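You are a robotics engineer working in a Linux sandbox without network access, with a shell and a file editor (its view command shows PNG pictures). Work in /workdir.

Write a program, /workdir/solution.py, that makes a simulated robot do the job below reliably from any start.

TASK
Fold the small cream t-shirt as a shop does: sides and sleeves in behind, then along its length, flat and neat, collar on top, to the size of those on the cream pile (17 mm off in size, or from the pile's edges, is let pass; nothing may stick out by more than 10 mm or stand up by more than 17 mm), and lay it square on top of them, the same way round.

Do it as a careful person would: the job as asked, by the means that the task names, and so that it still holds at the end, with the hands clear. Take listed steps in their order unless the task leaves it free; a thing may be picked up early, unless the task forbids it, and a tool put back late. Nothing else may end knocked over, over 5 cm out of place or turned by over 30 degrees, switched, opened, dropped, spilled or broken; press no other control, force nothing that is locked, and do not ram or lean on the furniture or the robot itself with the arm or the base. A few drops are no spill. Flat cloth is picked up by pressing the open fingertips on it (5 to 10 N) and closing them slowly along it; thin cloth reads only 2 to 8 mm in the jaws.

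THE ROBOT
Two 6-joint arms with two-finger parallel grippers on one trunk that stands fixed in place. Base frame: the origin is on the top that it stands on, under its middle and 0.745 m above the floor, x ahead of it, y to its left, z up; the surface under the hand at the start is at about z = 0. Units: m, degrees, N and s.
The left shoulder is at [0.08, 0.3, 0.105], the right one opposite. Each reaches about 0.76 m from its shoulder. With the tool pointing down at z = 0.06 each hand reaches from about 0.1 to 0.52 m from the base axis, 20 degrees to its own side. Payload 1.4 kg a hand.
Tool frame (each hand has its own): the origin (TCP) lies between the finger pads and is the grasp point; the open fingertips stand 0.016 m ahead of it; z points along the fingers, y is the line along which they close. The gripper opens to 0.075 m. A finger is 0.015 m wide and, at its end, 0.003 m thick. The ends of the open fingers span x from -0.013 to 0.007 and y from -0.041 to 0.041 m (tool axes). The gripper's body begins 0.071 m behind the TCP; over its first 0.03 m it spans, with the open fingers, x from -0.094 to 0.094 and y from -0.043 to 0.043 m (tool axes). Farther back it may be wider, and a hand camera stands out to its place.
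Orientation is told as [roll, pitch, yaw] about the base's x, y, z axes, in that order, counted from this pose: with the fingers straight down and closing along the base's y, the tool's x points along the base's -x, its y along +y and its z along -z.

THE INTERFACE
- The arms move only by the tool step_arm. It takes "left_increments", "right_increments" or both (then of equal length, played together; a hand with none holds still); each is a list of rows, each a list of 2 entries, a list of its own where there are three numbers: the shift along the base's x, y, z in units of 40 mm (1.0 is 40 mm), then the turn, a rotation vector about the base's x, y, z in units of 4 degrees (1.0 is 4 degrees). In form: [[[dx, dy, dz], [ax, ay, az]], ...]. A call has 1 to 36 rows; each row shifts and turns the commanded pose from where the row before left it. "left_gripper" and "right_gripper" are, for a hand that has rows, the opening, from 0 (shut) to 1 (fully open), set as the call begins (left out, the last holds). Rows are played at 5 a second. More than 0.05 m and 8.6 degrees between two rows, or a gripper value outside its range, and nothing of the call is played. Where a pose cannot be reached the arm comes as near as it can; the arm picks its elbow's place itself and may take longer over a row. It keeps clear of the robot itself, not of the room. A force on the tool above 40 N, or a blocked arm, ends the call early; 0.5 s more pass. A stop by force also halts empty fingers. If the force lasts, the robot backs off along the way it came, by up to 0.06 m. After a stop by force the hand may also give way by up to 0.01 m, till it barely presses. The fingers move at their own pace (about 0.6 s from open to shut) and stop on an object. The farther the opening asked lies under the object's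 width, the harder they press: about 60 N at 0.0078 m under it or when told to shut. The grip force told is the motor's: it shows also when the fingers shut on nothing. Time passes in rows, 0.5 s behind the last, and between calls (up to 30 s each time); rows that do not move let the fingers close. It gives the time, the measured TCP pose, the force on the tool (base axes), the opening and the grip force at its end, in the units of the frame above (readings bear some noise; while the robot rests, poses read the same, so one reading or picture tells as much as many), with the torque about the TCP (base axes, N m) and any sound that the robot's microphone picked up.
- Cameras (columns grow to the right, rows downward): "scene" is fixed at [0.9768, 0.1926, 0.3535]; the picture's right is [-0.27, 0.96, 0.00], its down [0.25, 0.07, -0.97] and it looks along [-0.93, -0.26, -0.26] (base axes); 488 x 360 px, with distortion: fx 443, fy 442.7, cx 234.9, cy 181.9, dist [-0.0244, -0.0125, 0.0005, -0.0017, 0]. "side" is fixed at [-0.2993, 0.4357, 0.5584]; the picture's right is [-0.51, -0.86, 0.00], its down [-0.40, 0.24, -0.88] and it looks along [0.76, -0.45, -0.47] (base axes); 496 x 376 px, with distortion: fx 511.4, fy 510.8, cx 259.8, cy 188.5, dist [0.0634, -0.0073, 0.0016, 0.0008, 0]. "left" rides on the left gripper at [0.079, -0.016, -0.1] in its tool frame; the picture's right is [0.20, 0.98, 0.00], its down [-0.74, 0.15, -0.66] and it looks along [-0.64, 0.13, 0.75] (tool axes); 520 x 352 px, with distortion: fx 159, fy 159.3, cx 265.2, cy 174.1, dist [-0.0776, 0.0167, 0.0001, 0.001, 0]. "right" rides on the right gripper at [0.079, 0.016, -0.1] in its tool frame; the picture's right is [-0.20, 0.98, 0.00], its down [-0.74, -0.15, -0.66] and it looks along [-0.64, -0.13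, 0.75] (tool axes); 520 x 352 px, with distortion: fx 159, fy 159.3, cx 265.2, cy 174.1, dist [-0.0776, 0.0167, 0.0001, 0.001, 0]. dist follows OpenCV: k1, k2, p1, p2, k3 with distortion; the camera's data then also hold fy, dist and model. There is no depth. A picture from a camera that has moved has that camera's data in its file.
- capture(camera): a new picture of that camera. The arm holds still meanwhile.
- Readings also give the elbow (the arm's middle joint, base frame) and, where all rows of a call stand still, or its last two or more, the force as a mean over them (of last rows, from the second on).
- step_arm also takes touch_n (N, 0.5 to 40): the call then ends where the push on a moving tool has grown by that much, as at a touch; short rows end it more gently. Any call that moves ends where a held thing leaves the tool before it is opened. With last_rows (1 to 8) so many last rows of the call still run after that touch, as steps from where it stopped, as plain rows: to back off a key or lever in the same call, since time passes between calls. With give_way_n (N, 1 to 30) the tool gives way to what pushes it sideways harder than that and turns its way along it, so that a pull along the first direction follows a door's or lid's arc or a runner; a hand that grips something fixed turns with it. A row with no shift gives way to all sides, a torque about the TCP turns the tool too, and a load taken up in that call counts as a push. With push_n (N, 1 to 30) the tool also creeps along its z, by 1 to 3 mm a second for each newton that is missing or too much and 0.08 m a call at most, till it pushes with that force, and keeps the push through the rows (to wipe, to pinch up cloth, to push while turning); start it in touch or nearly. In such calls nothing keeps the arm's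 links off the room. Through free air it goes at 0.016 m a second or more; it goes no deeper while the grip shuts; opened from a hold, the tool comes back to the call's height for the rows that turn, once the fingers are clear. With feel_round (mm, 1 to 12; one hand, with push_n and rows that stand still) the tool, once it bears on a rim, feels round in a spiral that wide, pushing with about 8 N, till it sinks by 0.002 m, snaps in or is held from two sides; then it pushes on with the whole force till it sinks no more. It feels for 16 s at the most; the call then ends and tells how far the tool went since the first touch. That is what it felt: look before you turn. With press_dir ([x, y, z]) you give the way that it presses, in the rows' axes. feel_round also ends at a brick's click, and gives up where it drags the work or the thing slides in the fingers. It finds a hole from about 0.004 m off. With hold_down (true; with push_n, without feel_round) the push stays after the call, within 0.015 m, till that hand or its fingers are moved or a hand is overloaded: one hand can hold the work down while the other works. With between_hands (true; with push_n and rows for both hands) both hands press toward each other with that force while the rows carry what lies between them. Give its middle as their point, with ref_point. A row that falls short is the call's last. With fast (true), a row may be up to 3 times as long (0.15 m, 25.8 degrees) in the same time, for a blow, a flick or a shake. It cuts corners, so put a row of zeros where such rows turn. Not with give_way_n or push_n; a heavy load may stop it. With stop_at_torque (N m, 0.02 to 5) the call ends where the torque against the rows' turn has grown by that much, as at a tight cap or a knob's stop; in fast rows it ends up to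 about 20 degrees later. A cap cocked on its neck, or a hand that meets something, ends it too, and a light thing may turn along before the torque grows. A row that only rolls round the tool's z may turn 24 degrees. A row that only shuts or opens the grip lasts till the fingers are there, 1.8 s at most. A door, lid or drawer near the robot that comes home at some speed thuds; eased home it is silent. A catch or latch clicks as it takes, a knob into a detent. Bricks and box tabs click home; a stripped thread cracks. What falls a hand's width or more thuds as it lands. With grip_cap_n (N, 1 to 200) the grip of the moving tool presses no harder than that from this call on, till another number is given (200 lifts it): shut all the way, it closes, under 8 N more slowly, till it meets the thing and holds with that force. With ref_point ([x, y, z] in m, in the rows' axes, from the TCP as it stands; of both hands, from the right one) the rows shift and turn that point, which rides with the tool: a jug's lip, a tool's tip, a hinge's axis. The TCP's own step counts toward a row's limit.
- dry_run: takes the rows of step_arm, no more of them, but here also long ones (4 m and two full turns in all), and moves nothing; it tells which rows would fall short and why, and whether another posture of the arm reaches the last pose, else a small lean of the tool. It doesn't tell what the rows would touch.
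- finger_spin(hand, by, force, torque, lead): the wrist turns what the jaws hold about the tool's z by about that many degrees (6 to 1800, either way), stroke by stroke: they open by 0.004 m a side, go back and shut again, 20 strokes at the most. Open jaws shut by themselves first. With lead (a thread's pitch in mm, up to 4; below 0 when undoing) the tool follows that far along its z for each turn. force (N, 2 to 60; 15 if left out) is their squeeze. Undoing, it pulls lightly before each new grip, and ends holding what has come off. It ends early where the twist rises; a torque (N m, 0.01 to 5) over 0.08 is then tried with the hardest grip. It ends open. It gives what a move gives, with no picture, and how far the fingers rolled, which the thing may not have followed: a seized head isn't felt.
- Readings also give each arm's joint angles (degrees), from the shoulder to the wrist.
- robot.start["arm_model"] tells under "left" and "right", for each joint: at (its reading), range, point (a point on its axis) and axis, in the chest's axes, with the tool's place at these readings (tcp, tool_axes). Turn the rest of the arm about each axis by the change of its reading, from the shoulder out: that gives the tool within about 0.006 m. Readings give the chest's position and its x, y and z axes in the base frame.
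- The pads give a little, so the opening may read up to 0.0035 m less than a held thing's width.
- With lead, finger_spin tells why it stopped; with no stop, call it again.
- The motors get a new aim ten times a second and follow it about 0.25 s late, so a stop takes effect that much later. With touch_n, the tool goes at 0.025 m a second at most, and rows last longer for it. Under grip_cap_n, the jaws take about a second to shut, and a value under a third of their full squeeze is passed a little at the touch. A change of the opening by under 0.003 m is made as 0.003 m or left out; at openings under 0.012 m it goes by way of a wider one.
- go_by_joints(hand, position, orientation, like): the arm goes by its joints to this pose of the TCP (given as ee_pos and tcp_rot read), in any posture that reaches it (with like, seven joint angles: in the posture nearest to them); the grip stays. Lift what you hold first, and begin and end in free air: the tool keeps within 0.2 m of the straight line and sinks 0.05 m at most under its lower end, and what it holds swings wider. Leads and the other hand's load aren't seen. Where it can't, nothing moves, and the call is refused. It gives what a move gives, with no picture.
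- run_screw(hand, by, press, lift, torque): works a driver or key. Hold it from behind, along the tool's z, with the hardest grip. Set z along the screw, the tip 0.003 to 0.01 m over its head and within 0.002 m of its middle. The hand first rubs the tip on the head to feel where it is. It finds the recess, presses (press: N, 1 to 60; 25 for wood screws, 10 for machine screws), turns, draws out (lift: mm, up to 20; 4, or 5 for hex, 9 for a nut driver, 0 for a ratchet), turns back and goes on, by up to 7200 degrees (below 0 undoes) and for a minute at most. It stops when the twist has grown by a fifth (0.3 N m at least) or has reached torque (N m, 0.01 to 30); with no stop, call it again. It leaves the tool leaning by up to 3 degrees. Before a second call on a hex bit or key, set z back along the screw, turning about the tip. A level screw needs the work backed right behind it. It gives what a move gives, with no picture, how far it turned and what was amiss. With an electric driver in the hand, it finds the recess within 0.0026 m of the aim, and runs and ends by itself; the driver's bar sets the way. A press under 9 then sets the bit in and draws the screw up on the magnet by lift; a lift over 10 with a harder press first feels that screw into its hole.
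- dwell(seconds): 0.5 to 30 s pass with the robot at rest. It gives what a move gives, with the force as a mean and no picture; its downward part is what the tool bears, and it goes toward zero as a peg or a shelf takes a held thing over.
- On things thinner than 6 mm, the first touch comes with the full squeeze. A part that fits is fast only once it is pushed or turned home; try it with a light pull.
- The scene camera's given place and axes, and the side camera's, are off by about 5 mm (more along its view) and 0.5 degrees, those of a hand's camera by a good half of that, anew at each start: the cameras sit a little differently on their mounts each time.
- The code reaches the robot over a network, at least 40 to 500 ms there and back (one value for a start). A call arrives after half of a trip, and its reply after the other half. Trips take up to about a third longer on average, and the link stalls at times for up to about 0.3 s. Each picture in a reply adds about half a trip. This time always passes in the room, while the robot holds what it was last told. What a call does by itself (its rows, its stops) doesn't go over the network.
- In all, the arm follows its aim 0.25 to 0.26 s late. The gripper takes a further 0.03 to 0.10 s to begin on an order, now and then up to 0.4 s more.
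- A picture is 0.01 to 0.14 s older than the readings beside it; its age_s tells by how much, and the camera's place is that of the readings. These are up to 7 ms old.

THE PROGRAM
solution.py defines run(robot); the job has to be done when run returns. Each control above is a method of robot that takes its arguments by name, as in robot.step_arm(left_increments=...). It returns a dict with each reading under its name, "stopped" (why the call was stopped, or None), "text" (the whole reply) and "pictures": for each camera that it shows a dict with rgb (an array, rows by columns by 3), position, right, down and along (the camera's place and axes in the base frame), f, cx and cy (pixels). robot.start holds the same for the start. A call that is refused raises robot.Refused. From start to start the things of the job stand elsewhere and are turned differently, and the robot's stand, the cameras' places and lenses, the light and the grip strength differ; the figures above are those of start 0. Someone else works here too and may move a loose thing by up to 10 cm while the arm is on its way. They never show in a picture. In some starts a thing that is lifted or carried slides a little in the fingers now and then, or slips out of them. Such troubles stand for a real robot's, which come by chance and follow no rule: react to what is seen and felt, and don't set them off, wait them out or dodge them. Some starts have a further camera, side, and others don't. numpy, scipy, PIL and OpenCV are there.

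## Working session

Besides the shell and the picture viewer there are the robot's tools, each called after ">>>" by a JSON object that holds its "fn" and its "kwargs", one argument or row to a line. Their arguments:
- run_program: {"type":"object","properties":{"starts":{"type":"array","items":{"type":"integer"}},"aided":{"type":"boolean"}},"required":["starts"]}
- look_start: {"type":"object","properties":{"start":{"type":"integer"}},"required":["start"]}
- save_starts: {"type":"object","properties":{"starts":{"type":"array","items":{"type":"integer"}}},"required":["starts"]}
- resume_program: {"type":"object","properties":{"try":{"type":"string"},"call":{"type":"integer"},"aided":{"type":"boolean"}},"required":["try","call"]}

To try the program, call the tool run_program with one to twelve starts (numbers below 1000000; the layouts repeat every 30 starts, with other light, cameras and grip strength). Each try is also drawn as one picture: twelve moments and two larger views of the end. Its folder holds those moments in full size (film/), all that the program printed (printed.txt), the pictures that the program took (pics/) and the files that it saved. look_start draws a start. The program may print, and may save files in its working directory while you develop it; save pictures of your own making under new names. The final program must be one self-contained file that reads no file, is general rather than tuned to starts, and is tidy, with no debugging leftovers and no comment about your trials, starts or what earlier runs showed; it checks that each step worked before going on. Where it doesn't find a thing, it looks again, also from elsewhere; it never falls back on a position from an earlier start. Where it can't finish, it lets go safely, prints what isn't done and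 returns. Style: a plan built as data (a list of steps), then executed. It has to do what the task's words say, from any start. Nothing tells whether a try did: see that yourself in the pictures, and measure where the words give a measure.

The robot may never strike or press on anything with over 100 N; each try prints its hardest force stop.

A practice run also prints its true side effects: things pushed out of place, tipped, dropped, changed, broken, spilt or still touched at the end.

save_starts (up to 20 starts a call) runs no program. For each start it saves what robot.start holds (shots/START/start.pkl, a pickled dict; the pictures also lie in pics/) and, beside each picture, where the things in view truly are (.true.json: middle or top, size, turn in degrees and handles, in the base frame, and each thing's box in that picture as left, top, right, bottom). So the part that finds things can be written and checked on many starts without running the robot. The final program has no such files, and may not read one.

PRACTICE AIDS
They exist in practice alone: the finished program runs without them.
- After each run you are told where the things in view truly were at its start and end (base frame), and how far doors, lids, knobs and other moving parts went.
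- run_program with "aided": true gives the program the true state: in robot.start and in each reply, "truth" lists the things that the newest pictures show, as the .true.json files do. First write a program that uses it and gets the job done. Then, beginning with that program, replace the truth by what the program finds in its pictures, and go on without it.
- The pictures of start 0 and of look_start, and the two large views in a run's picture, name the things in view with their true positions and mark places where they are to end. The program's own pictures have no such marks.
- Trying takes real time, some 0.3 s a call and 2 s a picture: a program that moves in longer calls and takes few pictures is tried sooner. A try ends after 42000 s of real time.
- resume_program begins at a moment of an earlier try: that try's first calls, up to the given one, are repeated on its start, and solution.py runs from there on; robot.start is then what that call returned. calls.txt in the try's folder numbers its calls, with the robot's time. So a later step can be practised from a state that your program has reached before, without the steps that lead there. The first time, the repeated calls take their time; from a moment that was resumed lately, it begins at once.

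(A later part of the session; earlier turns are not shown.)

```bash
cd /workdir && cat src/p2.py
```

```text
# -------------------------------------------------------------------- vision

class View:
    """A hand camera's picture, with its lens and its place."""

    FINGER_END = [(0.008, -0.001, 0.019), (0.008, 0.005, 0.019), (-0.014, -0.001, 0.019), (0.008, 0.01, -0.02),
                  (-0.03, -0.001, -0.02), (0.008, -0.001, -0.02)]
    FINGER_ROOT = FINGER_END[3:] + [(0.008, 0.03, -0.05), (0.0, 0.035, -0.075), (0.0, 0.0, -0.075), (-0.07, 0.0, -0.07)]
    BODY = [(x, y, z) for x in (0.0, -0.09) for y in (-0.05, 0.05) for z in (-0.056, -0.11)]

    def __init__(self, picture, side, q, tcp, tool, gap):
        self.side, self.q, self.tcp, self.tool, self.gap = side, q, tcp, tool, gap
        self.lens = picture
        self.read_axes = np.column_stack([picture[name] for name in ("right", "down", "along")])
        self.read_place = np.array(picture["position"], float)
        self.axes, self.place = self.read_axes, self.read_place
        logs = np.log(cv2.GaussianBlur(picture["rgb"].astype(np.float32), (0, 0), 0.8) + 4)
        self.light = logs[..., 1].copy()
        self.warmth = logs[..., 0] - logs[..., 2]
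        self.purple = logs[..., 2] - 1.5 * logs[..., 1] + 0.5 * logs[..., 0]
        self.clear = np.ones(self.light.shape, np.float32)
        parts = [np.array(self.BODY)] + [(np.array(part) + [0, gap / 2, 0]) * [1, sign, 1]
                                         for part in (self.FINGER_END, self.FINGER_ROOT) for sign in (1, -1)]
        for part in parts:
            cv2.fillConvexPoly(self.clear, cv2.convexHull(self.project(tcp + part @ tool.T).astype(np.int32)), 0)
        self.clear = cv2.erode(self.clear, np.ones((7, 7)), borderValue=0)
        self.obstacles, self.moves = np.zeros((0, 3)), None

    def project(self, points):
        local = (points - self.place) @ self.axes
        depth = np.maximum(local[..., 2], 1e-3)
        x, y = local[..., 0] / depth, local[..., 1] / depth
        k1, k2, p1, p2, _ = self.lens["dist"]
        r2 = np.minimum(x * x + y * y, 6.0)
        gain = 1 + k1 * r2 + k2 * r2 * r2
        column = self.lens["f"] * (x * gain + 2 * p1 * x * y + p2 * r2 * (1 + 2 * x * x / (x * x + y * y + 1e-9)))
        row = self.lens["fy"] * (y * gain + 2 * p2 * x * y + p1 * r2 * (1 + 2 * y * y / (x * x + y * y + 1e-9)))
        return np.clip(np.stack([column + self.lens["cx"], row + self.lens["cy"]], -1), -3000, 3000)

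    def slopes(self, points):
        """How the pixel of each point moves with the point: (points, 2, 3)."""
        return np.stack([self.project(points + 1e-4 * axis) - self.project(points) for axis in np.eye(3)], -1) / 1e-4

    def sample(self, image, pixels):
        """The image at these pixels; NaN outside the picture and on the hand."""
        at = [pixels[..., 1], pixels[..., 0]]
        clear = map_coordinates(self.clear, at, order=0) > 0
        return np.where(clear, map_coordinates(image, at, order=1), np.nan)

    def hidden(self, points):
        """Which points lie behind the other arm."""
        rays, offsets = unit(points - self.place), self.obstacles - self.place
        ahead = rays @ offsets.T
        aside = np.sqrt(np.maximum((offsets ** 2).sum(-1) - ahead ** 2, 0))
        return ((ahead > 0) & (aside < Arm.RADII[:len(offsets)] + 0.005)).any(-1)

    def from_above(self, image, points):
        """The image laid out on a grid of points."""
        return np.where(self.hidden(points), np.nan, self.sample(image, self.project(points)))

    def lens_shift(self):
        """How far the camera sits off its given place in tool axes, going by the fingertips; None if unclear."""
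        shifts = []
        for sign in (1, -1):
            end = self.tcp + self.tool @ [0.006, sign * (self.gap / 2 + 0.0015), 0.016]
            apex, root = self.project(np.array([end, end + self.tool @ [-0.002, sign * 0.001, -0.022]]))
            way = unit(apex - root)
            along, across = np.meshgrid(np.arange(-16, 9, 0.25), np.arange(-9, 9.1, 0.25), indexing="ij")
            pixels = apex + along[..., None] * way + across[..., None] * np.array([-way[1], way[0]])
            light = np.exp(map_coordinates(self.light, [pixels[..., 1], pixels[..., 0]], order=1))
            dark, bright = np.percentile(light[:16], 10), np.percentile(light[-16:], 10)
            finger = light < (dark + bright) / 2
            if bright < 1.6 * dark or finger[-4:].any():
                return None
            finger &= along > along[finger].max() - 4
            if np.ptp(across[finger]) > 8:
                return None
            miss = pixels[finger].mean(0) + 1.5 * way - apex
            shifts.append(-np.linalg.pinv(self.slopes(end[None])[0]) @ miss)
        return self.tool.T @ np.mean(shifts, 0)


def trace(corners, step=0.009):
    """Points along a row of corners, each with the normal to the right of the way."""
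    points, normals = [], []
    for first, second in zip(corners, corners[1:]):
        count = max(1, round(np.linalg.norm(second - first) / step))
        points += [first + (second - first) * (k + 0.5) / count for k in range(count)]
        normals += [unit(second - first)[::-1] * [1, -1]] * count
    return np.array(points), np.array(normals)


def both_halves(points, normals):
    return np.vstack([points, points * [-1, 1]]), np.vstack([normals, normals * [-1, 1]])


class Thing:
    """Something flat whose values begin with x, y and heading.

    Its own coordinates are (across, along); along runs from the collar toward the hem.
    """

    values = np.zeros(3)

    @property
    def along(self):
        return heading(self.values[2])

    @property
    def across(self):
        return np.cross(UP, self.along)

    def lay(self, flat, height, values=None):
        """Places in the room of points given in the thing's own coordinates."""
        x, y, angle = (self.values if values is None else values)[:3]
        flat, along = np.asarray(flat, float), heading(angle)
        places = [x, y, 0.0] + flat[..., :1] * np.cross(UP, along) + flat[..., 1:] * along
        return places + np.asarray(height)[..., None] * UP

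    def own(self, places):
        offset = places - self.lay([0, 0], 0.0)
        return np.stack([offset @ self.across, offset @ self.along], -1)

    def marks(self, view):
        """Points of the print in own coordinates, and the pixels where the view shows them."""
        return np.zeros((0, 2)), np.zeros((0, 2))


class Shirt(Thing):
    """The shirt. Further values: stretch, shear, bend, loft, and three for each side's folded edge."""

    LENGTH, HALF_BODY, HALF_SPAN = 0.434, 0.1664, 0.256
    PATTERN = np.array([(0, 0.001), (0.03, -0.002), (0.054, -0.012), (0.066, -0.001), (0.135, 0.0275), (0.165, 0.042),
                        (HALF_SPAN, 0.095), (0.202, 0.184), (0.166, 0.17), (HALF_BODY, LENGTH), (0, LENGTH)])
    PRINT = np.array([0.0, 0.15])
    PATCHES = np.array([(0, 0.122), (-0.034, 0.14), (0.034, 0.14), (-0.034, 0.172), (0.034, 0.172), (0, 0.16), (0, 0.22)])
    HEIGHT = 0.003
    SPREAD = np.array([0.04, 0.04, 0.12] + [0.0003] * 4 + [0.008] * 6)
    EDGE = {1: slice(7, 10), -1: slice(10, 13)}

    def __init__(self):
        self.values = np.zeros(len(self.SPREAD))
        self.folded = []
        self.print_image = None
        self.retrace()

    def edge(self, side, along, values=None):
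        """How far the folded edge on that side lies from the middle line."""
        top, hem, bulge = (self.values if values is None else values)[self.EDGE[side]]
        share = along / self.LENGTH
        return top + (hem - top) * share + 4 * bulge * share * (1 - share)

    def retrace(self):
        flat, normals = both_halves(*trace(self.PATTERN))
        owner = np.zeros(len(flat))
        for side in self.folded:
            keep = side * flat[:, 0] < 0.078
            along = np.arange(0.025, self.LENGTH - 0.01, 0.009)
            flat = np.vstack([flat[keep], np.column_stack([0 * along, along])])
            normals = np.vstack([normals[keep], np.tile([side, 0], (len(along), 1))])
            owner = np.r_[owner[keep], np.full(len(along), side)]
        self.flat, self.normals, self.owner = flat, normals, owner
        self.roughness = np.where(owner != 0, 0.003, 0.002 if self.folded else 0.0012)

    def warp(self, flat, height, values=None):
        values = self.values if values is None else values
        stretch, shear, bend = values[3:6]
        across, along = np.moveaxis(np.asarray(flat, float), -1, 0)
        middle = along - self.LENGTH / 2
        bent = [across + bend * middle ** 2, along + stretch * middle + across * (shear - 2 * bend * middle)]
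        return self.lay(np.stack(bent, -1), height, values)

    def outline(self, values=None):
        flat = self.flat.copy()
        for side in self.folded:
            flat[self.owner == side, 0] = side * self.edge(side, flat[self.owner == side, 1], values)
        return self.warp(flat, np.where(self.owner != 0, 0.006, self.HEIGHT + 0.001 * len(self.folded)), values)

    def facing(self, view):
        return np.ones(len(self.flat), bool)

    def on_print(self, flat, values=None):
        return self.warp(flat, self.HEIGHT + (self.values if values is None else values)[6], values)

    def print_in(self, view):
        """The chest as the view shows it, one pixel to the millimetre."""
        grid = np.stack(np.meshgrid(np.arange(-80, 81), np.arange(75, 266)), -1) / 1000
        return view.from_above(view.light, self.on_print(grid)).astype(np.float32)

    def marks(self, view):
        found, half, reach = [], 16, 9
        if self.print_image is not None:
            seen = self.print_in(view)
            for patch in self.PATCHES:
                column, row = np.round(patch * 1000).astype(int) + [80, -75]
                known, window = (image[row - size:row + size + 1, column - size:column + size + 1]
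                                 for image, size in ((self.print_image, half), (seen, half + reach)))
                if np.isnan(known).any() or np.isnan(window).mean() > 0.1:
                    continue
                scores = cv2.matchTemplate(np.nan_to_num(window, nan=np.nanmedian(window)), known, cv2.TM_CCOEFF_NORMED)
                weights = np.maximum(scores - scores.max() + 0.04, 0)
                shift = np.array([(weights * index).sum() for index in np.indices(scores.shape)[::-1]]) / weights.sum()
                if scores.max() > 0.72 and np.abs(shift - reach).max() < reach - 1.5:
                    found.append((patch, view.project(self.on_print(patch + (shift - reach) / 1000))))
        return np.array(found).reshape(-1, 2, 2).transpose(1, 0, 2)


class Pile(Thing):
    """The top shirt of the pile. Further values: its height."""

    WIDTH, LENGTH = 0.189, 0.229
    PATTERN = np.array([(0, -0.102), (0.03, -0.104), (0.054, -0.111), (0.066, -0.103), (0.091, -0.095), (0.092, 0.1),
                        (0.08, 0.112), (0, 0.112)])
    PRINT = np.array([0.0, 0.048])
    HEIGHT = 0.034
    SPREAD = np.array([0.04, 0.04, 0.12, 0.002])

    def __init__(self):
        self.values = np.zeros(len(self.SPREAD))
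        self.flat, self.normals = both_halves(*trace(self.PATTERN))
        self.roughness = np.full(len(self.flat), 0.003)

    @property
    def top(self):
        return self.HEIGHT + self.values[3] + 0.008

    def outline(self, values=None):
        return self.lay(self.flat, self.HEIGHT + (self.values if values is None else values)[3], values)

    def facing(self, view):
        """The edges behind which the camera sees the table and not the shirt below."""
        return ((self.flat - self.own(view.place)) * self.normals).sum(-1) > 0.3 * (view.place[2] - self.HEIGHT)

    def distance(self, places):
        beyond = np.abs(self.own(places)) - [self.WIDTH / 2, self.LENGTH / 2]
        beyond = np.concatenate([beyond, places[..., 2:] - self.top], -1)
        return np.linalg.norm(np.maximum(beyond, 0), axis=-1) + np.minimum(beyond.max(-1), 0)


def search(thing, views, avoid=None):
    """The x, y and heading at which the thing's outline and print best match the views, and the score."""
    cell = 0.005
    grid = np.stack(np.meshgrid(np.arange(-0.1, 0.9, cell), np.arange(-0.7, 0.7, cell), indexing="ij"), -1)
    places = np.concatenate([grid, np.full(grid.shape[:2] + (1,), thing.HEIGHT)], -1)
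    layers = []
    for view in views:
        warmth, purple = (view.from_above(image, places) for image in (view.warmth, view.purple))
        slope = np.stack(np.gradient(cv2.GaussianBlur(warmth, (5, 5), 1.0)), -1)
        slope /= np.maximum(np.linalg.norm(slope, axis=-1, keepdims=True), 0.06)
        spot = np.clip((purple - np.nanpercentile(purple, 70)) / 0.15 - 0.5, 0, 1)
        layers.append(np.nan_to_num(np.dstack([slope, spot])))
    evidence = cv2.GaussianBlur(np.sum(layers, 0), (0, 0), 1.5) * 3
    evidence[..., :2] /= np.maximum(np.linalg.norm(evidence[..., :2], axis=-1, keepdims=True), 1)
    evidence[..., 2] = cv2.blur(np.minimum(evidence[..., 2], 1), (15, 15))
    if avoid is not None:
        evidence[np.linalg.norm(places - avoid, axis=-1) < 0.1, 2] = -1
    spectra = np.fft.rfft2(evidence, axes=(0, 1))
    flat = thing.own(thing.outline())
    best, middle = (-np.inf, None), (grid[..., 0] > 0.05) & (np.abs(grid[..., 1]) < 0.55)
    for angle in np.radians(np.arange(0, 360, 4)):
        pose = (0.0, 0.0, angle)
        cells = np.round(thing.lay(np.vstack([flat, thing.PRINT]), 0.0, pose)[:, :2] / cell).astype(int)
        stencil = np.zeros(evidence.shape)
        stencil[cells[:-1, 0], cells[:-1, 1], :2] = thing.lay(thing.normals, 0.0, pose)[:, :2] / len(flat)
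        stencil[cells[-1, 0], cells[-1, 1], 2] = 0.6
        scores = np.fft.irfft2((spectra * np.fft.rfft2(stencil, axes=(0, 1)).conj()).sum(-1), evidence.shape[:2])
        scores *= middle
        if scores.max() > best[0]:
            best = (scores.max(), np.r_[grid[np.unravel_index(scores.argmax(), scores.shape)], angle])
    return best[1], best[0]


class World:
    """Kalman estimate of the flaws in the arms' readings and of where the shirt and the pile are."""

    TWIST_SPREADS = [(0.018, 0.013)] + [(0.002, 0.002)] * 5 + [(0.005, 0.004)]
    ANGLE_SPREADS = np.radians([0.7, 1.7, 1.5, 2.7, 1.3, 2.0, 0.0])
    PASSING = np.radians(0.2)
    SHAKE = np.array([0.002] * 3 + [0.0006] * 3)

    def __init__(self, arms):
        self.arms = dict(zip(SIDES, arms))
        self.shirt, self.pile = Shirt(), Pile()
        blocks = [self.flaw_covariance(arm) for arm in arms]
        blocks += [np.diag(spread ** 2) for spread in (Shirt.SPREAD, Pile.SPREAD, self.SHAKE)]
        ends = np.cumsum([len(block) for block in blocks])
        names = (*SIDES, self.shirt, self.pile, "shake")
        self.slots = {name: np.arange(end - len(block), end) for name, end, block in zip(names, ends, blocks)}
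        self.mean, self.cov = np.zeros(ends[-1]), block_diag(*blocks)
        self.last_q = {side: self.arms[side].rest for side in SIDES}
        self.random = np.random.default_rng(0)

    def flaw_covariance(self, arm):
        blocks = []
        for axis, angle, (tilt, shift) in zip([*arm.axes, UP], self.ANGLE_SPREADS, self.TWIST_SPREADS):
            blocks += [tilt ** 2 * np.eye(3) + angle ** 2 * np.outer(axis, axis), shift ** 2 * np.eye(3)]
        return block_diag(*blocks, self.PASSING ** 2 * np.eye(6))

    def adopt(self, mean):
        self.mean = mean
        for thing in (self.shirt, self.pile):
            thing.values = mean[self.slots[thing]]

    def forget(self, slots, values, spread):
        """Set these values anew, unrelated to all else."""
        self.cov[slots, :] = self.cov[:, slots] = 0
        self.cov[slots, slots] = np.square(spread)
        self.mean[slots] = values
        self.adopt(self.mean)

    def true_arm(self, side, nudge=0.0):
        return self.arms[side].flawed(self.mean[self.slots[side]] + nudge)

    def correction(self, side, q):
        """The turn and shift that take the hand from where it is read to where it truly is."""
        read, true = self.arms[side].chain(q), self.true_arm(side).chain(q)
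        rot = true[1] @ read[1].T
        return rot, true[0] - rot @ read[0]

    def camera_moves(self, view):
        """How the view's camera turns and shifts with the state: (6, state)."""
        tcp, tool = self.true_arm(view.side).chain(view.q)[:2]
        slots, moves = self.slots[view.side], np.zeros((6, len(self.mean)))
        for slot, nudge in zip(slots, 1e-5 * np.eye(len(slots))):
            moved, turned = self.true_arm(view.side, nudge).chain(view.q)[:2]
            swing = turn_between(tool, turned)
            moves[:, slot] = np.r_[swing, moved - tcp + np.cross(swing, view.place - tcp)] / 1e-5
        moves[:, self.slots["shake"]] = np.eye(6)
        return moves

    def drift(self, side, q):
        """Let the passing errors fade by how far the arm has moved."""
        kept = 0.97 * np.exp(-np.linalg.norm(q - self.last_q[side]) / 0.8)
        slots = self.slots[side][-6:]
        self.mean[slots] *= kept
        self.cov[slots, :] *= kept
        self.cov[:, slots] *= kept
        self.cov[slots, slots] += (1 - kept ** 2) * self.PASSING ** 2
        self.last_q[side] = q

    def settle(self, view):
        """Put the view's camera where the estimate has it."""
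        rot, shift = self.correction(view.side, view.q)
        shake = self.mean[self.slots["shake"]]
        view.axes = turn(shake[:3]) @ rot @ view.read_axes
        view.place = rot @ view.read_place + shift + shake[3:]

    def sensitivity(self, view, thing, locate):
        """The pixels of the points locate(values), their slopes, and how they move with the state."""
        points = locate(thing.values)
        moves = np.zeros(points.shape + (len(self.mean),))
        for slot, nudge in zip(self.slots[thing], 1e-5 * np.eye(len(thing.values))):
            moves[..., slot] = (locate(thing.values + nudge) - points) / 1e-5
        moves -= np.cross(np.eye(3), points[:, None] - view.place).transpose(0, 2, 1) @ view.moves[:3] + view.moves[3:]
        slopes = view.slopes(points)
        return view.project(points), slopes, slopes @ moves

    def edges(self, view, thing, offsets):
        """For the outline points in view: the step in colour at offsets across the edge, and how the edge moves."""
        pixels, slopes, moves = self.sensitivity(view, thing, thing.outline)
        outward = thing.normals[:, :1] * thing.across + thing.normals[:, 1:] * thing.along
        tangent = np.einsum("nij,nj->ni", slopes, np.cross(UP, outward))
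        normal = unit(tangent[:, ::-1] * [1, -1] + 1e-9)
        scale = np.einsum("ni,nij,nj->n", normal, slopes, outward)
        normal *= np.sign(scale)[:, None]
        outer, inner = (view.sample(view.warmth, pixels[:, None] + (offsets[:, None] + side) * normal[:, None])
                        for side in (1.5, -1.5))
        steps = outer - inner
        seen = ~np.isnan(steps[:, np.abs(offsets) <= 2]).any(1) & thing.facing(view) & ~view.hidden(thing.outline())
        seen &= np.abs(scale) > 120
        noise = 1.6 * np.hypot(0.45, np.abs(scale) * thing.roughness)
        return np.nan_to_num(steps[seen]), np.einsum("ni,nij->nj", normal, moves)[seen], noise[seen], seen

    def rough_fit(self, view, things):
        """Move the estimate to the best of many drawn guesses, narrowing the draw round by round."""
        offsets = np.arange(-40.0, 41.0)
        parts = [self.edges(view, thing, offsets) for thing in things]
        steps, moves = (np.vstack([part[i] for part in parts]) for i in (0, 1))
        if len(steps) < 10:
            return
        root = np.linalg.cholesky(self.cov + 1e-12 * np.eye(len(self.cov)))
        basis = np.linalg.svd(moves @ root, full_matrices=False)[2][:9].T
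        moves, centre, spread = moves @ root @ basis, np.zeros(9), 1.3 * np.eye(9)
        for blur in (4.0, 3.0, 2.0, 1.5, 1.0):
            response = cv2.GaussianBlur(np.clip(steps, 0, 0.3), (0, 1), blur) * blur
            draws = centre + self.random.standard_normal((2500, 9)) @ spread.T
            where = np.clip(np.round(draws @ moves.T).astype(int) + 40, 0, 80)
            scores = response[np.arange(len(steps)), where].sum(1) - 0.05 * (draws ** 2).sum(1)
            elite = draws[np.argsort(scores)[-60:]]
            centre, spread = elite[-20:].mean(0), np.linalg.cholesky(1.5 * np.cov(elite.T) + 1e-6 * np.eye(9))
        self.adopt(self.mean + root @ basis @ centre)

    def observe(self, view, things):
        """Fit the view to the things. Returns, for each, the share of its outline in view that was matched."""
        self.drift(view.side, view.q)
        self.forget(self.slots["shake"], 0.0, self.SHAKE)
        prior, information = self.mean.copy(), np.linalg.inv(self.cov + 1e-12 * np.eye(len(self.cov)))
        self.settle(view)
        view.moves = self.camera_moves(view)
        self.rough_fit(view, things)
        for reach in (7, 5, 4, 4):
            self.settle(view)
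            offsets = np.arange(-reach, reach + 0.1, 0.25)
            rows, misses, shares = [], [], []
            for thing in things:
                steps, moves, noise, _ = self.edges(view, thing, offsets)
                peaks = steps.max(1, initial=0)
                weights = np.maximum(steps - 0.65 * peaks[:, None], 0) + 1e-9
                miss, found = weights @ offsets / weights.sum(1) / noise, peaks > 0.1
                rows.append((moves / noise[:, None])[found])
                misses.append(miss[found])
                shares.append((found & (np.abs(miss) < 1.3)).sum() / len(miss) if len(miss) >= 12 else np.nan)
                flat, shown = thing.marks(view)
                if len(flat):
                    pixels, slopes, moves = self.sensitivity(view, thing, lambda values: thing.on_print(flat, values))
                    noise = np.hypot(0.4, 0.001 * np.linalg.norm(slopes, axis=-1))
                    rows.append((moves / noise[..., None]).reshape(-1, len(prior)))
                    misses.append(((shown - pixels) / noise).ravel())
            rows, misses, step = np.vstack(rows), np.concatenate(misses), np.zeros(len(prior))
            for _ in range(4):
                weighted = rows.T / (1 + (misses - rows @ step) ** 2)
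                step = np.linalg.solve(information + weighted @ rows, weighted @ misses + information @ (prior - self.mean))
            self.adopt(self.mean + step)
        self.settle(view)
        if any(share < 0.5 for share in shares):
            self.adopt(prior)
        else:
            self.cov = np.linalg.inv(information + weighted @ rows)
        return shares
```

```bash
cd /workdir && cat src/p3.py
```

```text
# -------------------------------------------------------------------- motion

class Rig:
    """Moves the arms along joint paths, always onward from where they are read to be."""

    TRAIL = np.radians([0.3, 0.8, 0.95, 0.75, 0.6, 0.55])
    ROW_TIME, MOST_ROWS = 0.2, 36
    ROW_UNITS, LONGEST_ROW = np.array([0.04, np.radians(4)]), np.array([0.048, np.radians(8.3)])

    def __init__(self, robot):
        self.robot = robot
        self.arms = [Arm(robot.start, side) for side in SIDES]
        self.trailing = np.zeros((2, 6))
        self.read(robot.start)
        self.mounts, self.lens_shifts = {}, {side: [] for side in SIDES}
        for side, (tcp, tool) in zip(SIDES, self.poses):
            picture = robot.start["pictures"].get(side) or robot.capture(camera=side)["pictures"][side]
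            axes = np.column_stack([picture[name] for name in ("right", "down", "along")])
            self.mounts[side] = tool.T @ (picture["position"] - tcp), tool.T @ axes

    def read(self, reply):
        self.reply = reply
        self.poses = [(np.array(reply[side + "_ee_pos"]),
                       Rotation.from_euler("xyz", reply[side + "_tcp_rot"], degrees=True).as_matrix() @ TOOL_DOWN)
                      for side in SIDES]
        self.q = np.array([arm.angles_for(*pose, np.radians(reply[side + "_joint angles"])[Arm.JOINTS])
                           for side, arm, pose in zip(SIDES, self.arms, self.poses)])
        self.gaps = np.array([reply[side + "_finger_gap"] for side in SIDES])

    def play(self, rows, opening=None, **options):
        """Play {side: rows of (shift in m, turn in rad)}; opening is the gap in m. False if it was cut short."""
        steps = np.array(list(rows.values()), float)
        parts = (np.linalg.norm(steps, axis=-1) / self.LONGEST_ROW).max((0, 2)).astype(int) + 1
        steps = np.repeat(steps / parts[:, None, None], parts, 1) / self.ROW_UNITS[:, None]
        for first in range(0, steps.shape[1], self.MOST_ROWS):
            call = dict(options)
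            for side, own in zip(rows, steps):
                call[side + "_increments"] = own[first:first + self.MOST_ROWS].tolist()
                if opening is not None:
                    call[side + "_gripper"] = min(1.0, opening / FULL_GAP)
            self.read(self.robot.step_arm(**call))
            if self.reply["stopped"] or "out of reach" in self.reply["text"]:
                return False
        return True

    def hold(self, count, sides=SIDES, **options):
        return self.play({side: np.zeros((count, 2, 3)) for side in sides}, **options)

    def rise(self, height, sides=SIDES):
        """Straight up, which also takes back the depth that a push has left in the command."""
        before = self.q
        self.play({side: [[height / 3 * UP, np.zeros(3)]] * 3 for side in sides})
        self.trailing = np.where(np.abs(self.q - before) > 0.002, np.sign(self.q - before), self.trailing)

    def follow(self, path, speed=0.2, settle=0, **options):
        """Go through the postures of path, easing in and out and leading each joint by its friction."""
        path = np.concatenate([[self.q], path])
        tcps = np.stack([arm.chain(path[:, k])[0] for k, arm in enumerate(self.arms)], 1)
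        times = np.maximum(np.linalg.norm(np.diff(tcps, axis=0), axis=-1).max(1) / speed,
                           np.abs(np.diff(path, axis=0)).max((1, 2)) / 0.6)
        times = np.r_[0, np.cumsum(times + 1e-3)]
        pace = np.convolve(np.ones(int(np.ceil(times[-1] / self.ROW_TIME))), [1, 1])
        moments = np.r_[0, np.cumsum(pace) / pace.sum() * times[-1], [times[-1]] * settle]
        postures = np.apply_along_axis(lambda angles: np.interp(moments, times, angles), 0, path)
        commands = [postures[0] + self.TRAIL * self.trailing]
        for posture, change in zip(postures[1:], np.diff(postures, axis=0)):
            self.trailing = np.clip(self.trailing + change / 0.002, -1, 1)
            commands.append(posture + self.TRAIL * self.trailing)
        rows = {}
        for k, (side, arm) in enumerate(zip(SIDES, self.arms)):
            tcp, tool = arm.chain(np.array(commands)[:, k])[:2]
            rows[side] = np.stack([np.diff(tcp, axis=0), turn_between(tool[:-1], tool[1:])], 1)
        return self.play(rows, **options)

    def view(self, side):
        k = SIDES.index(side)
        picture = self.robot.capture(camera=side)["pictures"][side]
        offset, axes = self.mounts[side]
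        tool = np.column_stack([picture[name] for name in ("right", "down", "along")]) @ axes.T
        tool = Rotation.from_matrix(tool).as_matrix()
        tcp = picture["position"] - tool @ offset
        view = View(picture, side, self.arms[k].angles_for(tcp, tool, self.q[k]), tcp, tool, self.gaps[k])
        shift = view.lens_shift() if view.gap > 0.02 else None
        if shift is not None:
            self.lens_shifts[side].append(shift)
        if self.lens_shifts[side]:
            view.read_place += tool @ np.median(self.lens_shifts[side], 0)
        view.obstacles = self.arms[1 - k].balls(self.arms[1 - k].chain(self.q[1 - k]))
        return view


# --------------------------------------------------------------------- folds

# A place to pinch, the line of the fold through it, and the way out over the folded edge.
Spot = namedtuple("Spot", "place ridge outward")


class SideFold:
    """How the two hands fold one side of the shirt in behind."""

    OPENING, THINNEST = 0.045, 0.0024
    ALONG, ACROSS, LIFTS = (0.04, 0.405), (0.096, 0.088), (0.17, 0.115)
    LEAN = 30

    def __init__(self, shirt, side, hands, edge=None):
        """hands are those for the collar and the hem; edge is a line (y at x = 0.4, slope) to draw the fold to."""
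        self.shirt, self.side, self.hands, self.edge = shirt, side, hands, edge

    def spots(self):
        shirt = self.shirt
        places = shirt.warp(np.column_stack([self.side * np.array(self.ACROSS), self.ALONG]), 0.003)
        return {hand: Spot(place, shirt.along, self.side * shirt.across) for hand, place in zip(self.hands, places)}

    def ends(self, spots):
        """Where the pinched places come to lie."""
        if self.edge is None:
            return spots
        places = np.array([spots[hand].place for hand in self.hands])
        middle, (_, ridge, outward) = places.mean(0), spots[self.hands[0]]
        y, slope = self.edge
        distance = max(0.0, (y + slope * (middle[0] - 0.4) - middle[1]) / outward[1])
        swing = turn(UP * np.clip(np.arctan(slope) - np.arctan(ridge[1] / ridge[0]), -2 * distance, 2 * distance))
        return {hand: Spot(middle + distance * outward + swing @ (place - middle), swing @ ridge, swing @ outward)
                for hand, place in zip(self.hands, places)}

    def waypoints(self, spots):
        """Up and inward till the side hangs, then down and outward over it."""
        def raised(share, **options):
            return {hand: grip_goal(spots[hand].place + share * lift * (UP - spots[hand].outward), *spots[hand][1:], **options)
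                    for hand, lift in zip(self.hands, self.LIFTS)}

        laid = {hand: grip_goal(place + 0.012 * UP, ridge, outward, self.LEAN)
                for hand, (place, ridge, outward) in self.ends(spots).items()}
        return [raised(0.5, slack=0.008), raised(1.0, slack=0.004), raised(0.55, slack=0.004),
                raised(0.15, slack=0.003, lean=self.LEAN / 2), laid]


class LengthFold:
    """How the two hands fold the hem half in behind, laying the shirt on the pile."""

    OPENING, THINNEST = 0.05, 0.004
    LINE, INSET = 0.226, 0.02

    def __init__(self, shirt, pile):
        self.shirt, self.pile = shirt, pile

    def spots(self):
        shirt = self.shirt
        collar, middle, hem = (shirt.warp([(shirt.edge(1, along) - shirt.edge(-1, along)) / 2, along], 0.008)
                               for along in (0.02, self.LINE, Shirt.LENGTH - 0.02))
        way = unit(hem - collar)
        half = (shirt.edge(1, self.LINE) + shirt.edge(-1, self.LINE)) / 2 - self.INSET
        ridge = np.cross(UP, way) * np.sign(way[0])
        return {side: Spot(middle + sign * half * ridge, ridge, way) for side, sign in zip(SIDES, (1, -1))}

    def waypoints(self, spots):
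        """Up till both halves hang, over to the pile's collar, then down and on to its folded edge."""
        pile = self.pile
        (first, ridge, way), second = spots["left"], spots["right"].place
        start, half = (first + second) / 2 * [1, 1, 0], np.linalg.norm(first - second) / 2
        pile_ridge = pile.across * np.sign(pile.across @ ridge)
        ridge_height = self.OPENING / 2 - 0.003
        hang = self.LINE + 0.01 - ridge_height
        end = pile.lay([0, Pile.LENGTH / 2 - ridge_height], pile.top)

        def pair(middle, share, **options):
            line, outward = unit(ridge + share * (pile_ridge - ridge)), unit(way + share * (pile.along - way))
            return {side: grip_goal(middle + sign * half * line, line, outward, **options) for side, sign in zip(SIDES, (1, -1))}

        over = end - (hang + 0.01) * pile.along + (hang + 0.015) * UP
        wide = np.array([0.03, 0.03, 0.006])
        return [pair(start + 0.12 * UP, 0, slack=0.008), pair(start + (hang + 0.02) * UP, 0, slack=wide),
                pair((start + over) / 2 * [1, 1, 0] + (over[2] + 0.005) * UP, 0.5, slack=wide), pair(over, 1, slack=0.005),
                pair(end - (hang - 0.04) * pile.along + (hang - 0.02) * UP, 1, slack=0.004),
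                pair(end - 0.11 * pile.along + 0.11 * UP, 1, slack=0.004),
                pair(end - 0.04 * pile.along + 0.045 * UP, 1, slack=0.003), pair(end + 0.02 * UP, 1, lean=25)]


def whole_way(fold, height=0.0):
    """The waypoints of a fold, from the open fingers at that height over its spots."""
    spots = fold.spots()
    down = {side: grip_goal(place + height * UP, ridge, outward, slack=0.0007, level=0.015, square=0.12)
            for side, (place, ridge, outward) in spots.items()}
    return [down] + fold.waypoints(spots)


# ----------------------------------------------------------------------- job

class Job:
    """The steps of the job."""

    PRESS = 7.0
    BERTHS = (0.0, 0.01, 0.02)
    EDGE, SLOPE = 0.05, -0.15

    def __init__(self, robot):
        self.rig = Rig(robot)
        self.world = World(self.rig.arms)
        self.planner = Planner(self.rig.arms)
        self.shirt, self.pile = self.world.shirt, self.world.pile

    def tips(self):
        """Where the fingertips truly are."""
        chains = [arm.chain(q) for arm, q in zip(self.planner.true_arms, self.rig.q)]
        return np.array([tcp + tool @ FINGERTIP for tcp, tool, _, _ in chains])

    def travel(self, posture, **options):
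        """Through free air to a posture, with a wider berth each time that the way is cut short."""
        for berth in self.BERTHS:
            self.planner.wariness = berth + 0.008
            arrived = self.rig.follow(self.planner.transit(self.rig.q, posture), speed=0.22, settle=1, **options)
            self.planner.wariness = 0.0
            if arrived:
                return

    def carry(self, waypoints, postures, count, **options):
        """Go through the first count of the waypoints, the cloth taut between the hands. Returns what is left."""
        for berth in self.BERTHS:
            self.planner.wariness = berth
            postures = self.planner.solve([{}] + waypoints, np.concatenate([[self.rig.q], postures]), fixed=[0],
                                          span=[0] + [1] * len(waypoints))[0]
            self.planner.wariness = 0.0
            if self.rig.follow(postures[1:count + 1], **options):
                return waypoints[count:], postures[count + 1:]
            halfway = (postures[:count] + postures[1:count + 1]) / 2
            passed = np.abs(halfway - self.rig.q).sum((1, 2)).argmin()
            waypoints, postures, count = waypoints[passed:], postures[passed + 1:], count - passed
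        return waypoints[count:], postures[count:]

    def fit(self, views, things):
        shares = [self.world.observe(view, things) for view in views]
        self.planner.true_arms = [self.world.true_arm(side) for side in SIDES]
        return np.array(shares)

    def look(self, things):
        return self.fit([self.rig.view(side) for side in SIDES], things)

    def look_from(self, goals):
        self.planner.wariness = 0.01
        posture = self.planner.best([goals], near=self.rig.q)[0][0]
        self.travel(posture, opening=FULL_GAP)
        return [self.rig.view(side) for side in SIDES]

    def survey(self):
        views = []
        for left, right in ((0.3, -0.08), (0.08, -0.3)):
            views += self.look_from({side: look_goal(np.array([0.34, y, 0.0]), 0.33, TOOL_X)
                                     for side, y in zip(SIDES, (left, right))})
        pose, _ = search(self.shirt, views)
        self.world.forget(self.world.slots[self.shirt][:3], pose, Shirt.SPREAD[:3])
        self.fit(views, [self.shirt])
        pose, _ = search(self.pile, views, self.shirt.on_print(Shirt.PRINT))
        self.world.forget(self.world.slots[self.pile][:3], pose, Pile.SPREAD[:3])
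        self.keep_clear_of_pile()
        near, far = SIDES[::1 if pose[1] > 0 else -1]
        views = self.look_from({near: look_goal(self.pile.lay([0, 0], 0.0), 0.27, self.pile.across),
                                far: look_goal(self.shirt.lay(Shirt.PRINT, 0.0), 0.22, self.shirt.across)})
        self.fit(views, [self.shirt, self.pile])
        self.shirt.print_image = self.shirt.print_in(views[SIDES.index(far)])

    def keep_clear_of_pile(self):
        """The pile is an obstacle, and the room is not taken to go on much beyond it."""
        reach = self.pile.outline()[:, 1]
        self.planner.pile = self.pile
        self.planner.bounds = [min(-0.43, reach.min() - 0.04), max(0.43, reach.max() + 0.04)]

    def pinch(self, fold, postures):
        """Pinch up the cloth at the fold's spots. Returns the spots as they were met, and the postures to go on."""
        def over(height):
            postures[:] = self.planner.solve(whole_way(fold, height), postures)[0]
            return postures[0].copy()

        self.travel(over(0.05), opening=fold.OPENING)
        self.look([self.shirt])
        for height in (0.025, 0.008):
            self.rig.follow([over(height)], speed=0.06, settle=1)
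            self.look([self.shirt])
        for _ in range(3):
            spots = fold.spots()
            if max(abs((tip - spots[side].place) @ spots[side].outward) for side, tip in zip(SIDES, self.tips())) < 0.002:
                break
            self.rig.follow([over(0.025), over(0.008)], speed=0.06, settle=1)
            self.look([self.shirt])
        self.rig.hold(8, push_n=self.PRESS, press_dir=[0, 0, -1])
        self.look([self.shirt])
        spots = fold.spots()
        met = {side: spots[side]._replace(place=np.r_[tip[:2], spots[side].place[2]]) for side, tip in zip(SIDES, self.tips())}
        self.rig.hold(6, push_n=self.PRESS, press_dir=[0, 0, -1], opening=0.0)
        self.rig.rise(0.022)
        return met, postures[1:]

    def fold_side(self, next_to_pile):
        shirt, toward = self.shirt, np.sign(self.pile.values[1])
        side = int(np.sign(shirt.across[1]) * toward * (1 if next_to_pile else -1))
        edge = (toward * min(self.EDGE, np.abs(self.pile.outline()[:, 1]).min() - 0.07), toward * self.SLOPE)
        folds = [SideFold(shirt, side, hands, edge if next_to_pile else None) for hands in (SIDES, SIDES[::-1])]
        fold, postures, _ = min(((fold, *self.planner.best(whole_way(fold))) for fold in folds), key=lambda plan: plan[2])
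        spots, postures = self.pinch(fold, postures)
        rest = self.carry(fold.waypoints(spots), postures, 2, speed=0.12, settle=1)
        self.carry(*rest, 3, speed=0.1)
        ends = fold.ends(spots)
        self.let_go(ends["left"].outward)
        self.note_fold(fold, spots, ends)

    def note_fold(self, fold, spots, ends):
        """Tell the estimate what the fold should have done, then look at what it did."""
        shirt, world, side = self.shirt, self.world, fold.side
        flat = shirt.own(np.array([spots[hand].place for hand in fold.hands]))
        ends = np.array([ends[hand].place + (fold.OPENING / 2 - 0.003) * ends[hand].outward for hand in fold.hands])
        way, own_way = ends[1] - ends[0], flat[1] - flat[0]
        angle = np.arctan2(way[1], way[0]) - np.arctan2(own_way[0], own_way[1])
        origin = ends[0] - shirt.lay(flat[0], 0.0, (0.0, 0.0, angle))
        slots = world.slots[shirt]
        world.forget(slots[:7], [*origin[:2], angle, 0, 0, 0, 0.003 * (len(shirt.folded) + 1)],
                     [0.015, 0.015, 0.04, 0.006, 0.015, 0.04, 0.003])
        line = np.polyfit(flat[:, 1], side * flat[:, 0], 1)
        shirt.folded.append(side)
        world.forget(slots[Shirt.EDGE[side]], [*np.polyval(line, [0, Shirt.LENGTH]), 0.0], [0.008, 0.008, 0.005])
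        for other in shirt.folded[:-1]:
            world.forget(slots[Shirt.EDGE[other]], shirt.values[Shirt.EDGE[other]], [0.008, 0.008, 0.005])
        shirt.retrace()
        self.look_over_shirt()

    def look_over_shirt(self):
        shirt = self.shirt
        sign = np.sign(shirt.across[1])
        views = self.look_from({side: look_goal(shirt.lay([way * sign * 0.07, 0.22], 0.0), 0.27, shirt.along)
                                for side, way in zip(SIDES, (1, -1))})
        return self.fit(views, [shirt])

    def let_go(self, outward):
        """Open a little and draw the fingers off the fold, outward and up."""
        self.rig.hold(3, opening=0.028)
        tips, chains = self.tips(), [arm.chain(q) for arm, q in zip(self.planner.true_arms, self.rig.q)]
        waypoints = [{side: Goal(FINGERTIP, tip - back * chain[1][:, 2] + rise * UP + 0.008 * outward, 0.004,
                                 [(TOOL_Z, axis, chain[1][:, 2] @ axis, 0.15) for axis in np.eye(3)]
                                 + [(TOOL_Y, chain[1][:, 0], 0.0, 0.1)])
                      for side, tip, chain in zip(SIDES, tips, chains)} for back, rise in ((0.03, 0.004), (0.04, 0.04))]
        self.rig.follow(self.planner.solve(waypoints, np.array([self.rig.q] * 2))[0], speed=0.08)

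    def check_pile(self):
        """Look at the pile from the very postures in which the shirt will be laid on it."""
        postures = self.planner.best(whole_way(LengthFold(self.shirt, self.pile)), span=True)[0]
        for index in (5, 6):
            self.travel(postures[index], opening=FULL_GAP)
            self.look([self.pile])
        self.keep_clear_of_pile()

    def fold_onto_pile(self):
        fold = LengthFold(self.shirt, self.pile)
        spots, postures = self.pinch(fold, self.planner.best(whole_way(fold), span=True)[0])
        rest = self.carry(fold.waypoints(spots), postures, 2, speed=0.1, settle=1)
        rest = self.carry(*rest, 2, speed=0.1, settle=3)
        self.carry(*rest, 4, speed=0.08)
        self.let_go(self.pile.along)

    def inspect(self):
        near, far = SIDES[::1 if self.pile.values[1] > 0 else -1]
        self.look_from({near: look_goal(self.pile.lay([0, 0], 0.0), 0.27, self.pile.across),
                        far: look_goal(self.pile.lay([0, 0], 0.0) * [1, 0, 0], 0.2, TOOL_Y)})


PLAN = [
    ("find the shirt and the pile", Job.survey, {}),
    ("fold the side next to the pile in behind", Job.fold_side, {"next_to_pile": True}),
    ("fold the other side in behind", Job.fold_side, {"next_to_pile": False}),
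    ("look at the pile again", Job.check_pile, {}),
    ("fold the shirt along its length on to the pile", Job.fold_onto_pile, {}),
    ("check the result", Job.inspect, {}),
]


def run(robot):
    job = Job(robot)
    for index, (name, step, arguments) in enumerate(PLAN):
        step(job, **arguments)
```

```bash
cd /workdir && cat src/dev.py src/vary.py build.sh sim.py res.py hang.py crop.py
```

```text
# ================= development only
import os, pickle, time, traceback
np.set_printoptions(precision=1, suppress=True, linewidth=220)
START = int(os.getcwd().split('start')[-1].split('_')[0]) if 'start' in os.getcwd() else -1
_f = open('log.txt', 'w'); _t0 = time.time(); _J = []; _n = [0]; _views = []; _calls = []; _truth = []
def log(*a): print(*a, file=_f, flush=True)
def _wrap(cls, name, before=None, after=None):
    orig = getattr(cls, name)
    def f(self, *a, **k):
        if before: before(self, *a, **k)
        r = orig(self, *a, **k)
        if after: after(self, r, *a, **k)
        return r
    setattr(cls, name, f); return f
def _snap(tag, cams=('scene', 'side')):
    rig = _J[0].rig
    for c in cams:
        try: r = rig.robot.capture(camera=c)
        except Exception: continue
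        _n[0] += 1; cv2.imwrite('s%03d_%s_%s.jpg' % (_n[0], tag, c), r['pictures'][c]['rgb'][:, :, ::-1], [1, 93])
        if 'truth' in r: _truth.append((_n[0], tag, r['truth']))
def _before(rig, rows, **k): _calls.append(dict(q0=rig.q.copy(), pose0=list(rig.poses), trail=rig.trailing.copy(), rows=rows, k=k))
def _play(rig, ok, rows, **k):
    r = rig.reply; j = _J[0]; _calls[-1].update(q1=rig.q.copy(), pose1=list(rig.poses), ok=ok, text=r['text'])
    why = '' if ok else 'CUT %s ' % r['stopped'] + ' / '.join(l for l in r['text'].split('\n') if 'reach' in l or 'stop' in l or 'sound' in l)
    log('t%.0f w%.0f n%d' % (r['t'], time.time() - _t0, len(next(iter(rows.values())))), *('%s=%s' % (a[:4], b) for a, b in k.items() if a != 'press_dir'), 'tips', *(j.tips() * 1e3), 'gap', rig.gaps * 1e3, 'Fz', *[r[s + '_contact_force'][2] for s in SIDES], why)
_wrap(Rig, 'play', before=_before, after=_play)
def _follow(rig, ok, path, **k):
    j = _J[0]; want = np.array([(lambda c: c[0] + c[1] @ FINGERTIP)(a.chain(q)) for a, q in zip(j.planner.true_arms, path[-1])])
    log('      miss', *((j.tips() - want) * 1e3), 'dq', np.degrees(np.abs(rig.q - path[-1]).max(1)))
    _calls[-1]['path'] = np.array(path)
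    if rig.gaps.max() < 0.015: _snap('held')
_wrap(Rig, 'follow', after=_follow)
def _overlay(W, v, things, z=2):
    im = v.lens['rgb']; im = np.clip(im * (235 / np.percentile(im, 97)), 0, 255).astype(np.uint8)[:, :, ::-1]; im = cv2.resize(im, None, fx=z, fy=z, interpolation=cv2.INTER_CUBIC)
    for t in things:
        seen = W.edges(v, t, np.arange(-2, 2.1))[3]
        for p, s in zip(v.project(t.outline()), seen): cv2.circle(im, tuple(np.round((p + .5) * z - .5).astype(int).tolist()), 2, (0, 200, 0) if s else (0, 0, 255), -1)
        for p in t.marks(v)[1]: cv2.circle(im, tuple(np.round((p + .5) * z - .5).astype(int).tolist()), 3, (255, 255, 0), 1)
    return im
def _obs(W, shares, v, things, **k):
    _n[0] += 1; cv2.imwrite('s%03d_fit_%s.jpg' % (_n[0], v.side), _overlay(W, v, things), [1, 85])
    rot, sh = W.correction(v.side, v.q); tip = rot @ (v.tcp + v.tool @ FINGERTIP) + sh; s = W.shirt.values
    log('   fit%d' % _n[0], v.side[0], np.array(shares) * 100, 'tip own', W.shirt.own(tip) * 1e3, 'z%.1f' % (tip[2] * 1e3), 'marks', len(W.shirt.marks(v)[0]), 'shirt', s[:3] * [1e3, 1e3, 57.3], s[3:] * 1e3 if W.shirt.folded else '', 'pile', W.pile.values * [1e3, 1e3, 57.3, 1e3])
    _views.append(dict(n=_n[0], pic=v.lens, side=v.side, q=v.q, tcp=v.tcp, tool=v.tool, gap=v.gap, place=v.place, axes=v.axes, read_place=v.read_place, obstacles=v.obstacles, shirt=s.copy(), folded=list(W.shirt.folded), pile=W.pile.values.copy()))
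_wrap(World, 'observe', after=_obs)
_wrap(Job, '__init__', after=lambda j, r, robot: _J.append(j))
_wrap(Job, 'let_go', after=lambda j, r, *a, **k: _snap('gone'))
def _inspect(j, r, **k): _snap('end', ('left', 'right', 'scene', 'side'))
def _step(name, fn):
    def f(job, **k):
        log('==', name); r = fn(job, **k)
        if fn.__name__ == 'inspect': _inspect(job, r)
        elif fn.__name__ == 'fold_side': _snap('fold')
        return r
    return f
PLAN[:] = [(n, _step(n, f), a) for n, f, a in PLAN]
_run = run
def run(robot):
    for k, v in VARY.get(START, {}).items(): setattr(globals()[k.split('.')[0]], k.split('.')[1], v)
    log('start', START, VARY.get(START))
    for t in robot.start.get('truth', []):
        if 'shirt' in t['name']: log('   truth', {k: v for k, v in t.items() if k in ('centre', 'yaw', 'neck', 'own_corners')})
    try: _run(robot)
    except Exception: log(traceback.format_exc()); print(traceback.format_exc()[-400:])
    pickle.dump(dict(cams={c: {k: np.array(v) for k, v in p.items() if k != 'rgb'} for c, p in robot.start['pictures'].items()}, views=_views, calls=_calls, truth=_truth, start={k: v for k, v in robot.start.items() if k != 'pictures'}), open('views.pkl', 'wb'))
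VARY = {}
#!/bin/bash
cd /workdir/src
if [ "$1" = final ]; then cat p1.py p2.py p3.py > ../solution.py; else cat p1.py p2.py p3.py dev.py vary.py > ../solution.py; fi
python -c "import ast;ast.parse(open('/workdir/solution.py').read())"
"""Kinematic stand-in for the robot: runs the Job's planning on the true layouts."""
import sys,pickle,time,numpy as np
from lay import layout
src=''.join(open('/workdir/src/%s.py'%n).read() for n in ('p1','p2','p3')); exec(src,globals())
np.set_printoptions(precision=0,suppress=True,linewidth=220)
class Fake:
    class Refused(Exception): pass
    def __init__(s,n):
        s.start=pickle.load(open(f'/workdir/shots/{n%30}/start.pkl','rb')); s.A=[Arm(s.start,h) for h in SIDES]
        s.q=np.array([a.rest for a in s.A]); s.pose=[list(a.chain(q)[:2]) for a,q in zip(s.A,s.q)]; s.gap=[.075,.075]; s.trace=[]; s.t=0; s.tag=''
        s.real=[p[0] for p in s.pose]; s.start.update(s.reply())
    def reply(s):
        r=dict(t=s.t,stopped=None,text='')
        for k,h in enumerate(SIDES):
            r[h+'_ee_pos']=s.real[k]; r[h+'_tcp_rot']=Rotation.from_matrix(s.pose[k][1]@TOOL_DOWN).as_euler('xyz',degrees=True)
            r[h+'_joint angles']=np.insert(np.degrees(s.q[k]),2,0); r[h+'_finger_gap']=s.gap[k]; r[h+'_contact_force']=[0,0,0]
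        return r
    def dry_run(s,**k): return dict(text='every row is in reach')
    def step_arm(s,**k):
        n=len(k.get('left_increments') or k['right_increments'])
        for i in range(n):
            for j,h in enumerate(SIDES):
                if h+'_increments' in k:
                    d,a=np.array(k[h+'_increments'][i]); s.pose[j]=[s.pose[j][0]+.04*d,turn(np.radians(4)*a)@s.pose[j][1]]
                    if 'push_n' in k: s.pose[j][0]=s.pose[j][0]-UP*((s.pose[j][0]+s.pose[j][1]@FINGERTIP)[2]-.002+.018)
                    s.real[j]=s.pose[j][0]+UP*max(0,.002-(s.pose[j][0]+s.pose[j][1]@FINGERTIP)[2])
                    s.q[j]=s.A[j].angles_for(s.real[j],s.pose[j][1],s.q[j])
                    if h+'_gripper' in k: s.gap[j]=max(k[h+'_gripper']*.075,s.thick)
            s.trace.append((s.tag,s.q.copy()))
        assert len(s.trace)<2500
        s.t+=n*.2+.8; return s.reply()
    thick=.0033
def truth(n):
    sh,pt,_=layout(n); N=np.array(sh['neck']); c=np.array(sh['own_corners']); v=(c[0]+c[1])/2-N
    return [N[0],N[1],np.arctan2(v[1],v[0])],[*pt['centre'][:2],np.radians(pt['yaw']+270)]
def make(n):
    Rig.TRAIL=np.zeros(6); R=Fake(n); j=Job(R); sh,pl=truth(n)
    j.world.forget(j.world.slots[j.shirt][:3],sh,Shirt.SPREAD[:3]); j.world.forget(j.world.slots[j.pile][:3],pl,Pile.SPREAD[:3]); j.keep_clear_of_pile()
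    j.rig.view=lambda side:None; j.fit=lambda views,things:np.ones((len(views),len(things)))
    return R,j
if __name__=='__main__':
    out={}
    for n in map(int,sys.argv[2:]):
        R,j=make(n); t=time.time()
        try:
            for name,step,a in PLAN[1:]: R.tag=name; step(j,**a)
        except AssertionError: print('diverged',R.tag); continue
        out[n]=R.trace; print(n,len(R.trace),'%.0fs'%(time.time()-t),flush=True)
    pickle.dump(out,open(sys.argv[1],'wb'))
import pickle,sys,glob,numpy as np
np.set_printoptions(precision=0,suppress=True,linewidth=220)
for d in sys.argv[1:]:
    D=pickle.load(open(d+'/views.pkl','rb'))
    T=[t for t in D['truth'] if t[1]=='end']
    th={(x['name'],x['centre'][2]):x for t in T for x in t[2]}
    if not T: print(d,'no end'); continue
    sh=[x for x in th.values() if 'neck' in x][0]; pl=max([x for x in th.values() if 'folded' in x['name']]+[x for x in D['start']['truth'] if 'folded' in x['name']],key=lambda x:x['centre'][2])
    a=np.radians(pl['yaw']+270); al=np.array([np.cos(a),np.sin(a),0]); ac=np.cross([0,0,1],al); M=np.array([ac,al,[0,0,1]]); c=np.array(pl['centre'])*[1,1,0]; f=lambda p:(np.array(p)-c)@M.T*1e3
    print(d[5:],'c',f(sh['centre']),'top',sh['top_z'],'neck',f(sh['neck']),'corn',*f(sh['corners']),'own',*f(sh['own_corners']))
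import pickle,sys,numpy as np
np.set_printoptions(precision=0,suppress=True,linewidth=220)
for d in sys.argv[1:]:
    D=pickle.load(open(d+'/views.pkl','rb')); T={}
    for n,tag,t in D['truth']:
        for x in t:
            if 'neck' in x and (not T or list(T.values())[-1][1]!=x): T[n]=(tag,x)
    pl=max([x for x in D['start']['truth'] if 'folded' in x['name']],key=lambda x:x['centre'][2]); print(d)
    L=list(T.items()); k=max(i for i,(n,(tag,x)) in enumerate(L) if x['top_z']<.04 and x['centre'][2]<.02)
    for i,(n,(tag,sh)) in enumerate(L[k:]):
        if i<2:
            s0=L[k][1][1]; C=np.array(s0['corners']); N=np.array(s0['neck']); o=np.argsort(np.linalg.norm(C-N,axis=1)); al=(C[o[2:]].mean(0)-N)*[1,1,0]; al/=np.linalg.norm(al); c=(N+.226*al)*[1,1,0]
        else: a=np.radians(pl['yaw']+270); al=np.array([np.cos(a),np.sin(a),0]); c=np.array(pl['centre'])*[1,1,0]
        M=np.array([np.cross([0,0,1],al),al,[0,0,1]]); f=lambda p:(np.array(p)-c)@M.T*1e3
        print(' ',n,tag,'c',f(sh['centre']),'top',sh['top_z'],'neck',f(sh['neck']),'own',*f(sh['own_corners']),'corn',*f(sh['corners']))
# crop.py out cols size run:tag:index ...  -> crops around the shirt (truth centre) from the fixed cameras
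import sys,glob,pickle,json,cv2,numpy as np
out,cols,size=sys.argv[1],int(sys.argv[2]),int(sys.argv[3]); ims=[]
for spec in sys.argv[4:]:
    run,tag,idx=spec.split(':')[:3]; d='runs/'+run.replace('s','_start'); D=pickle.load(open(d+'/views.pkl','rb'))
    for cam in (spec.split(':')[3:] or ('scene','side')):
        fs=sorted(glob.glob(f'{d}/s*_{tag}_{cam}.jpg'))
        if not fs: continue
        f=fs[int(idx)]; n=int(f.split('/')[-1][1:4]); im=cv2.imread(f)
        T=[x for m,_,t in D['truth'] if abs(m-n)<=1 for x in t if 'neck' in x]; c=np.array(T[0]['centre']); p=D['cams'][cam]
        l=(c-p['position'])@np.array([p['right'],p['down'],p['along']]).T; u=l[:2]/l[2]*p['f']+[p['cx'],p['cy']]; h=(0.17 if tag in('held','end','gone') else .26)*p['f']/l[2]
        s=size/(2*h); im=cv2.warpAffine(im,np.array([[s,0,size/2-s*u[0]],[0,s,size/2-s*u[1]]]),(size,size),flags=cv2.INTER_CUBIC)
        im=np.clip((im/np.percentile(im,99))**.85*250,0,255).astype(np.uint8); cv2.putText(im,f'{run} {n} {tag}',(4,16),0,.5,(0,255,255),1); ims.append(im)
while len(ims)%cols: ims.append(0*ims[0])
cv2.imwrite(out,np.vstack([np.hstack(ims[i:i+cols]) for i in range(0,len(ims),cols)]),[1,88])
```

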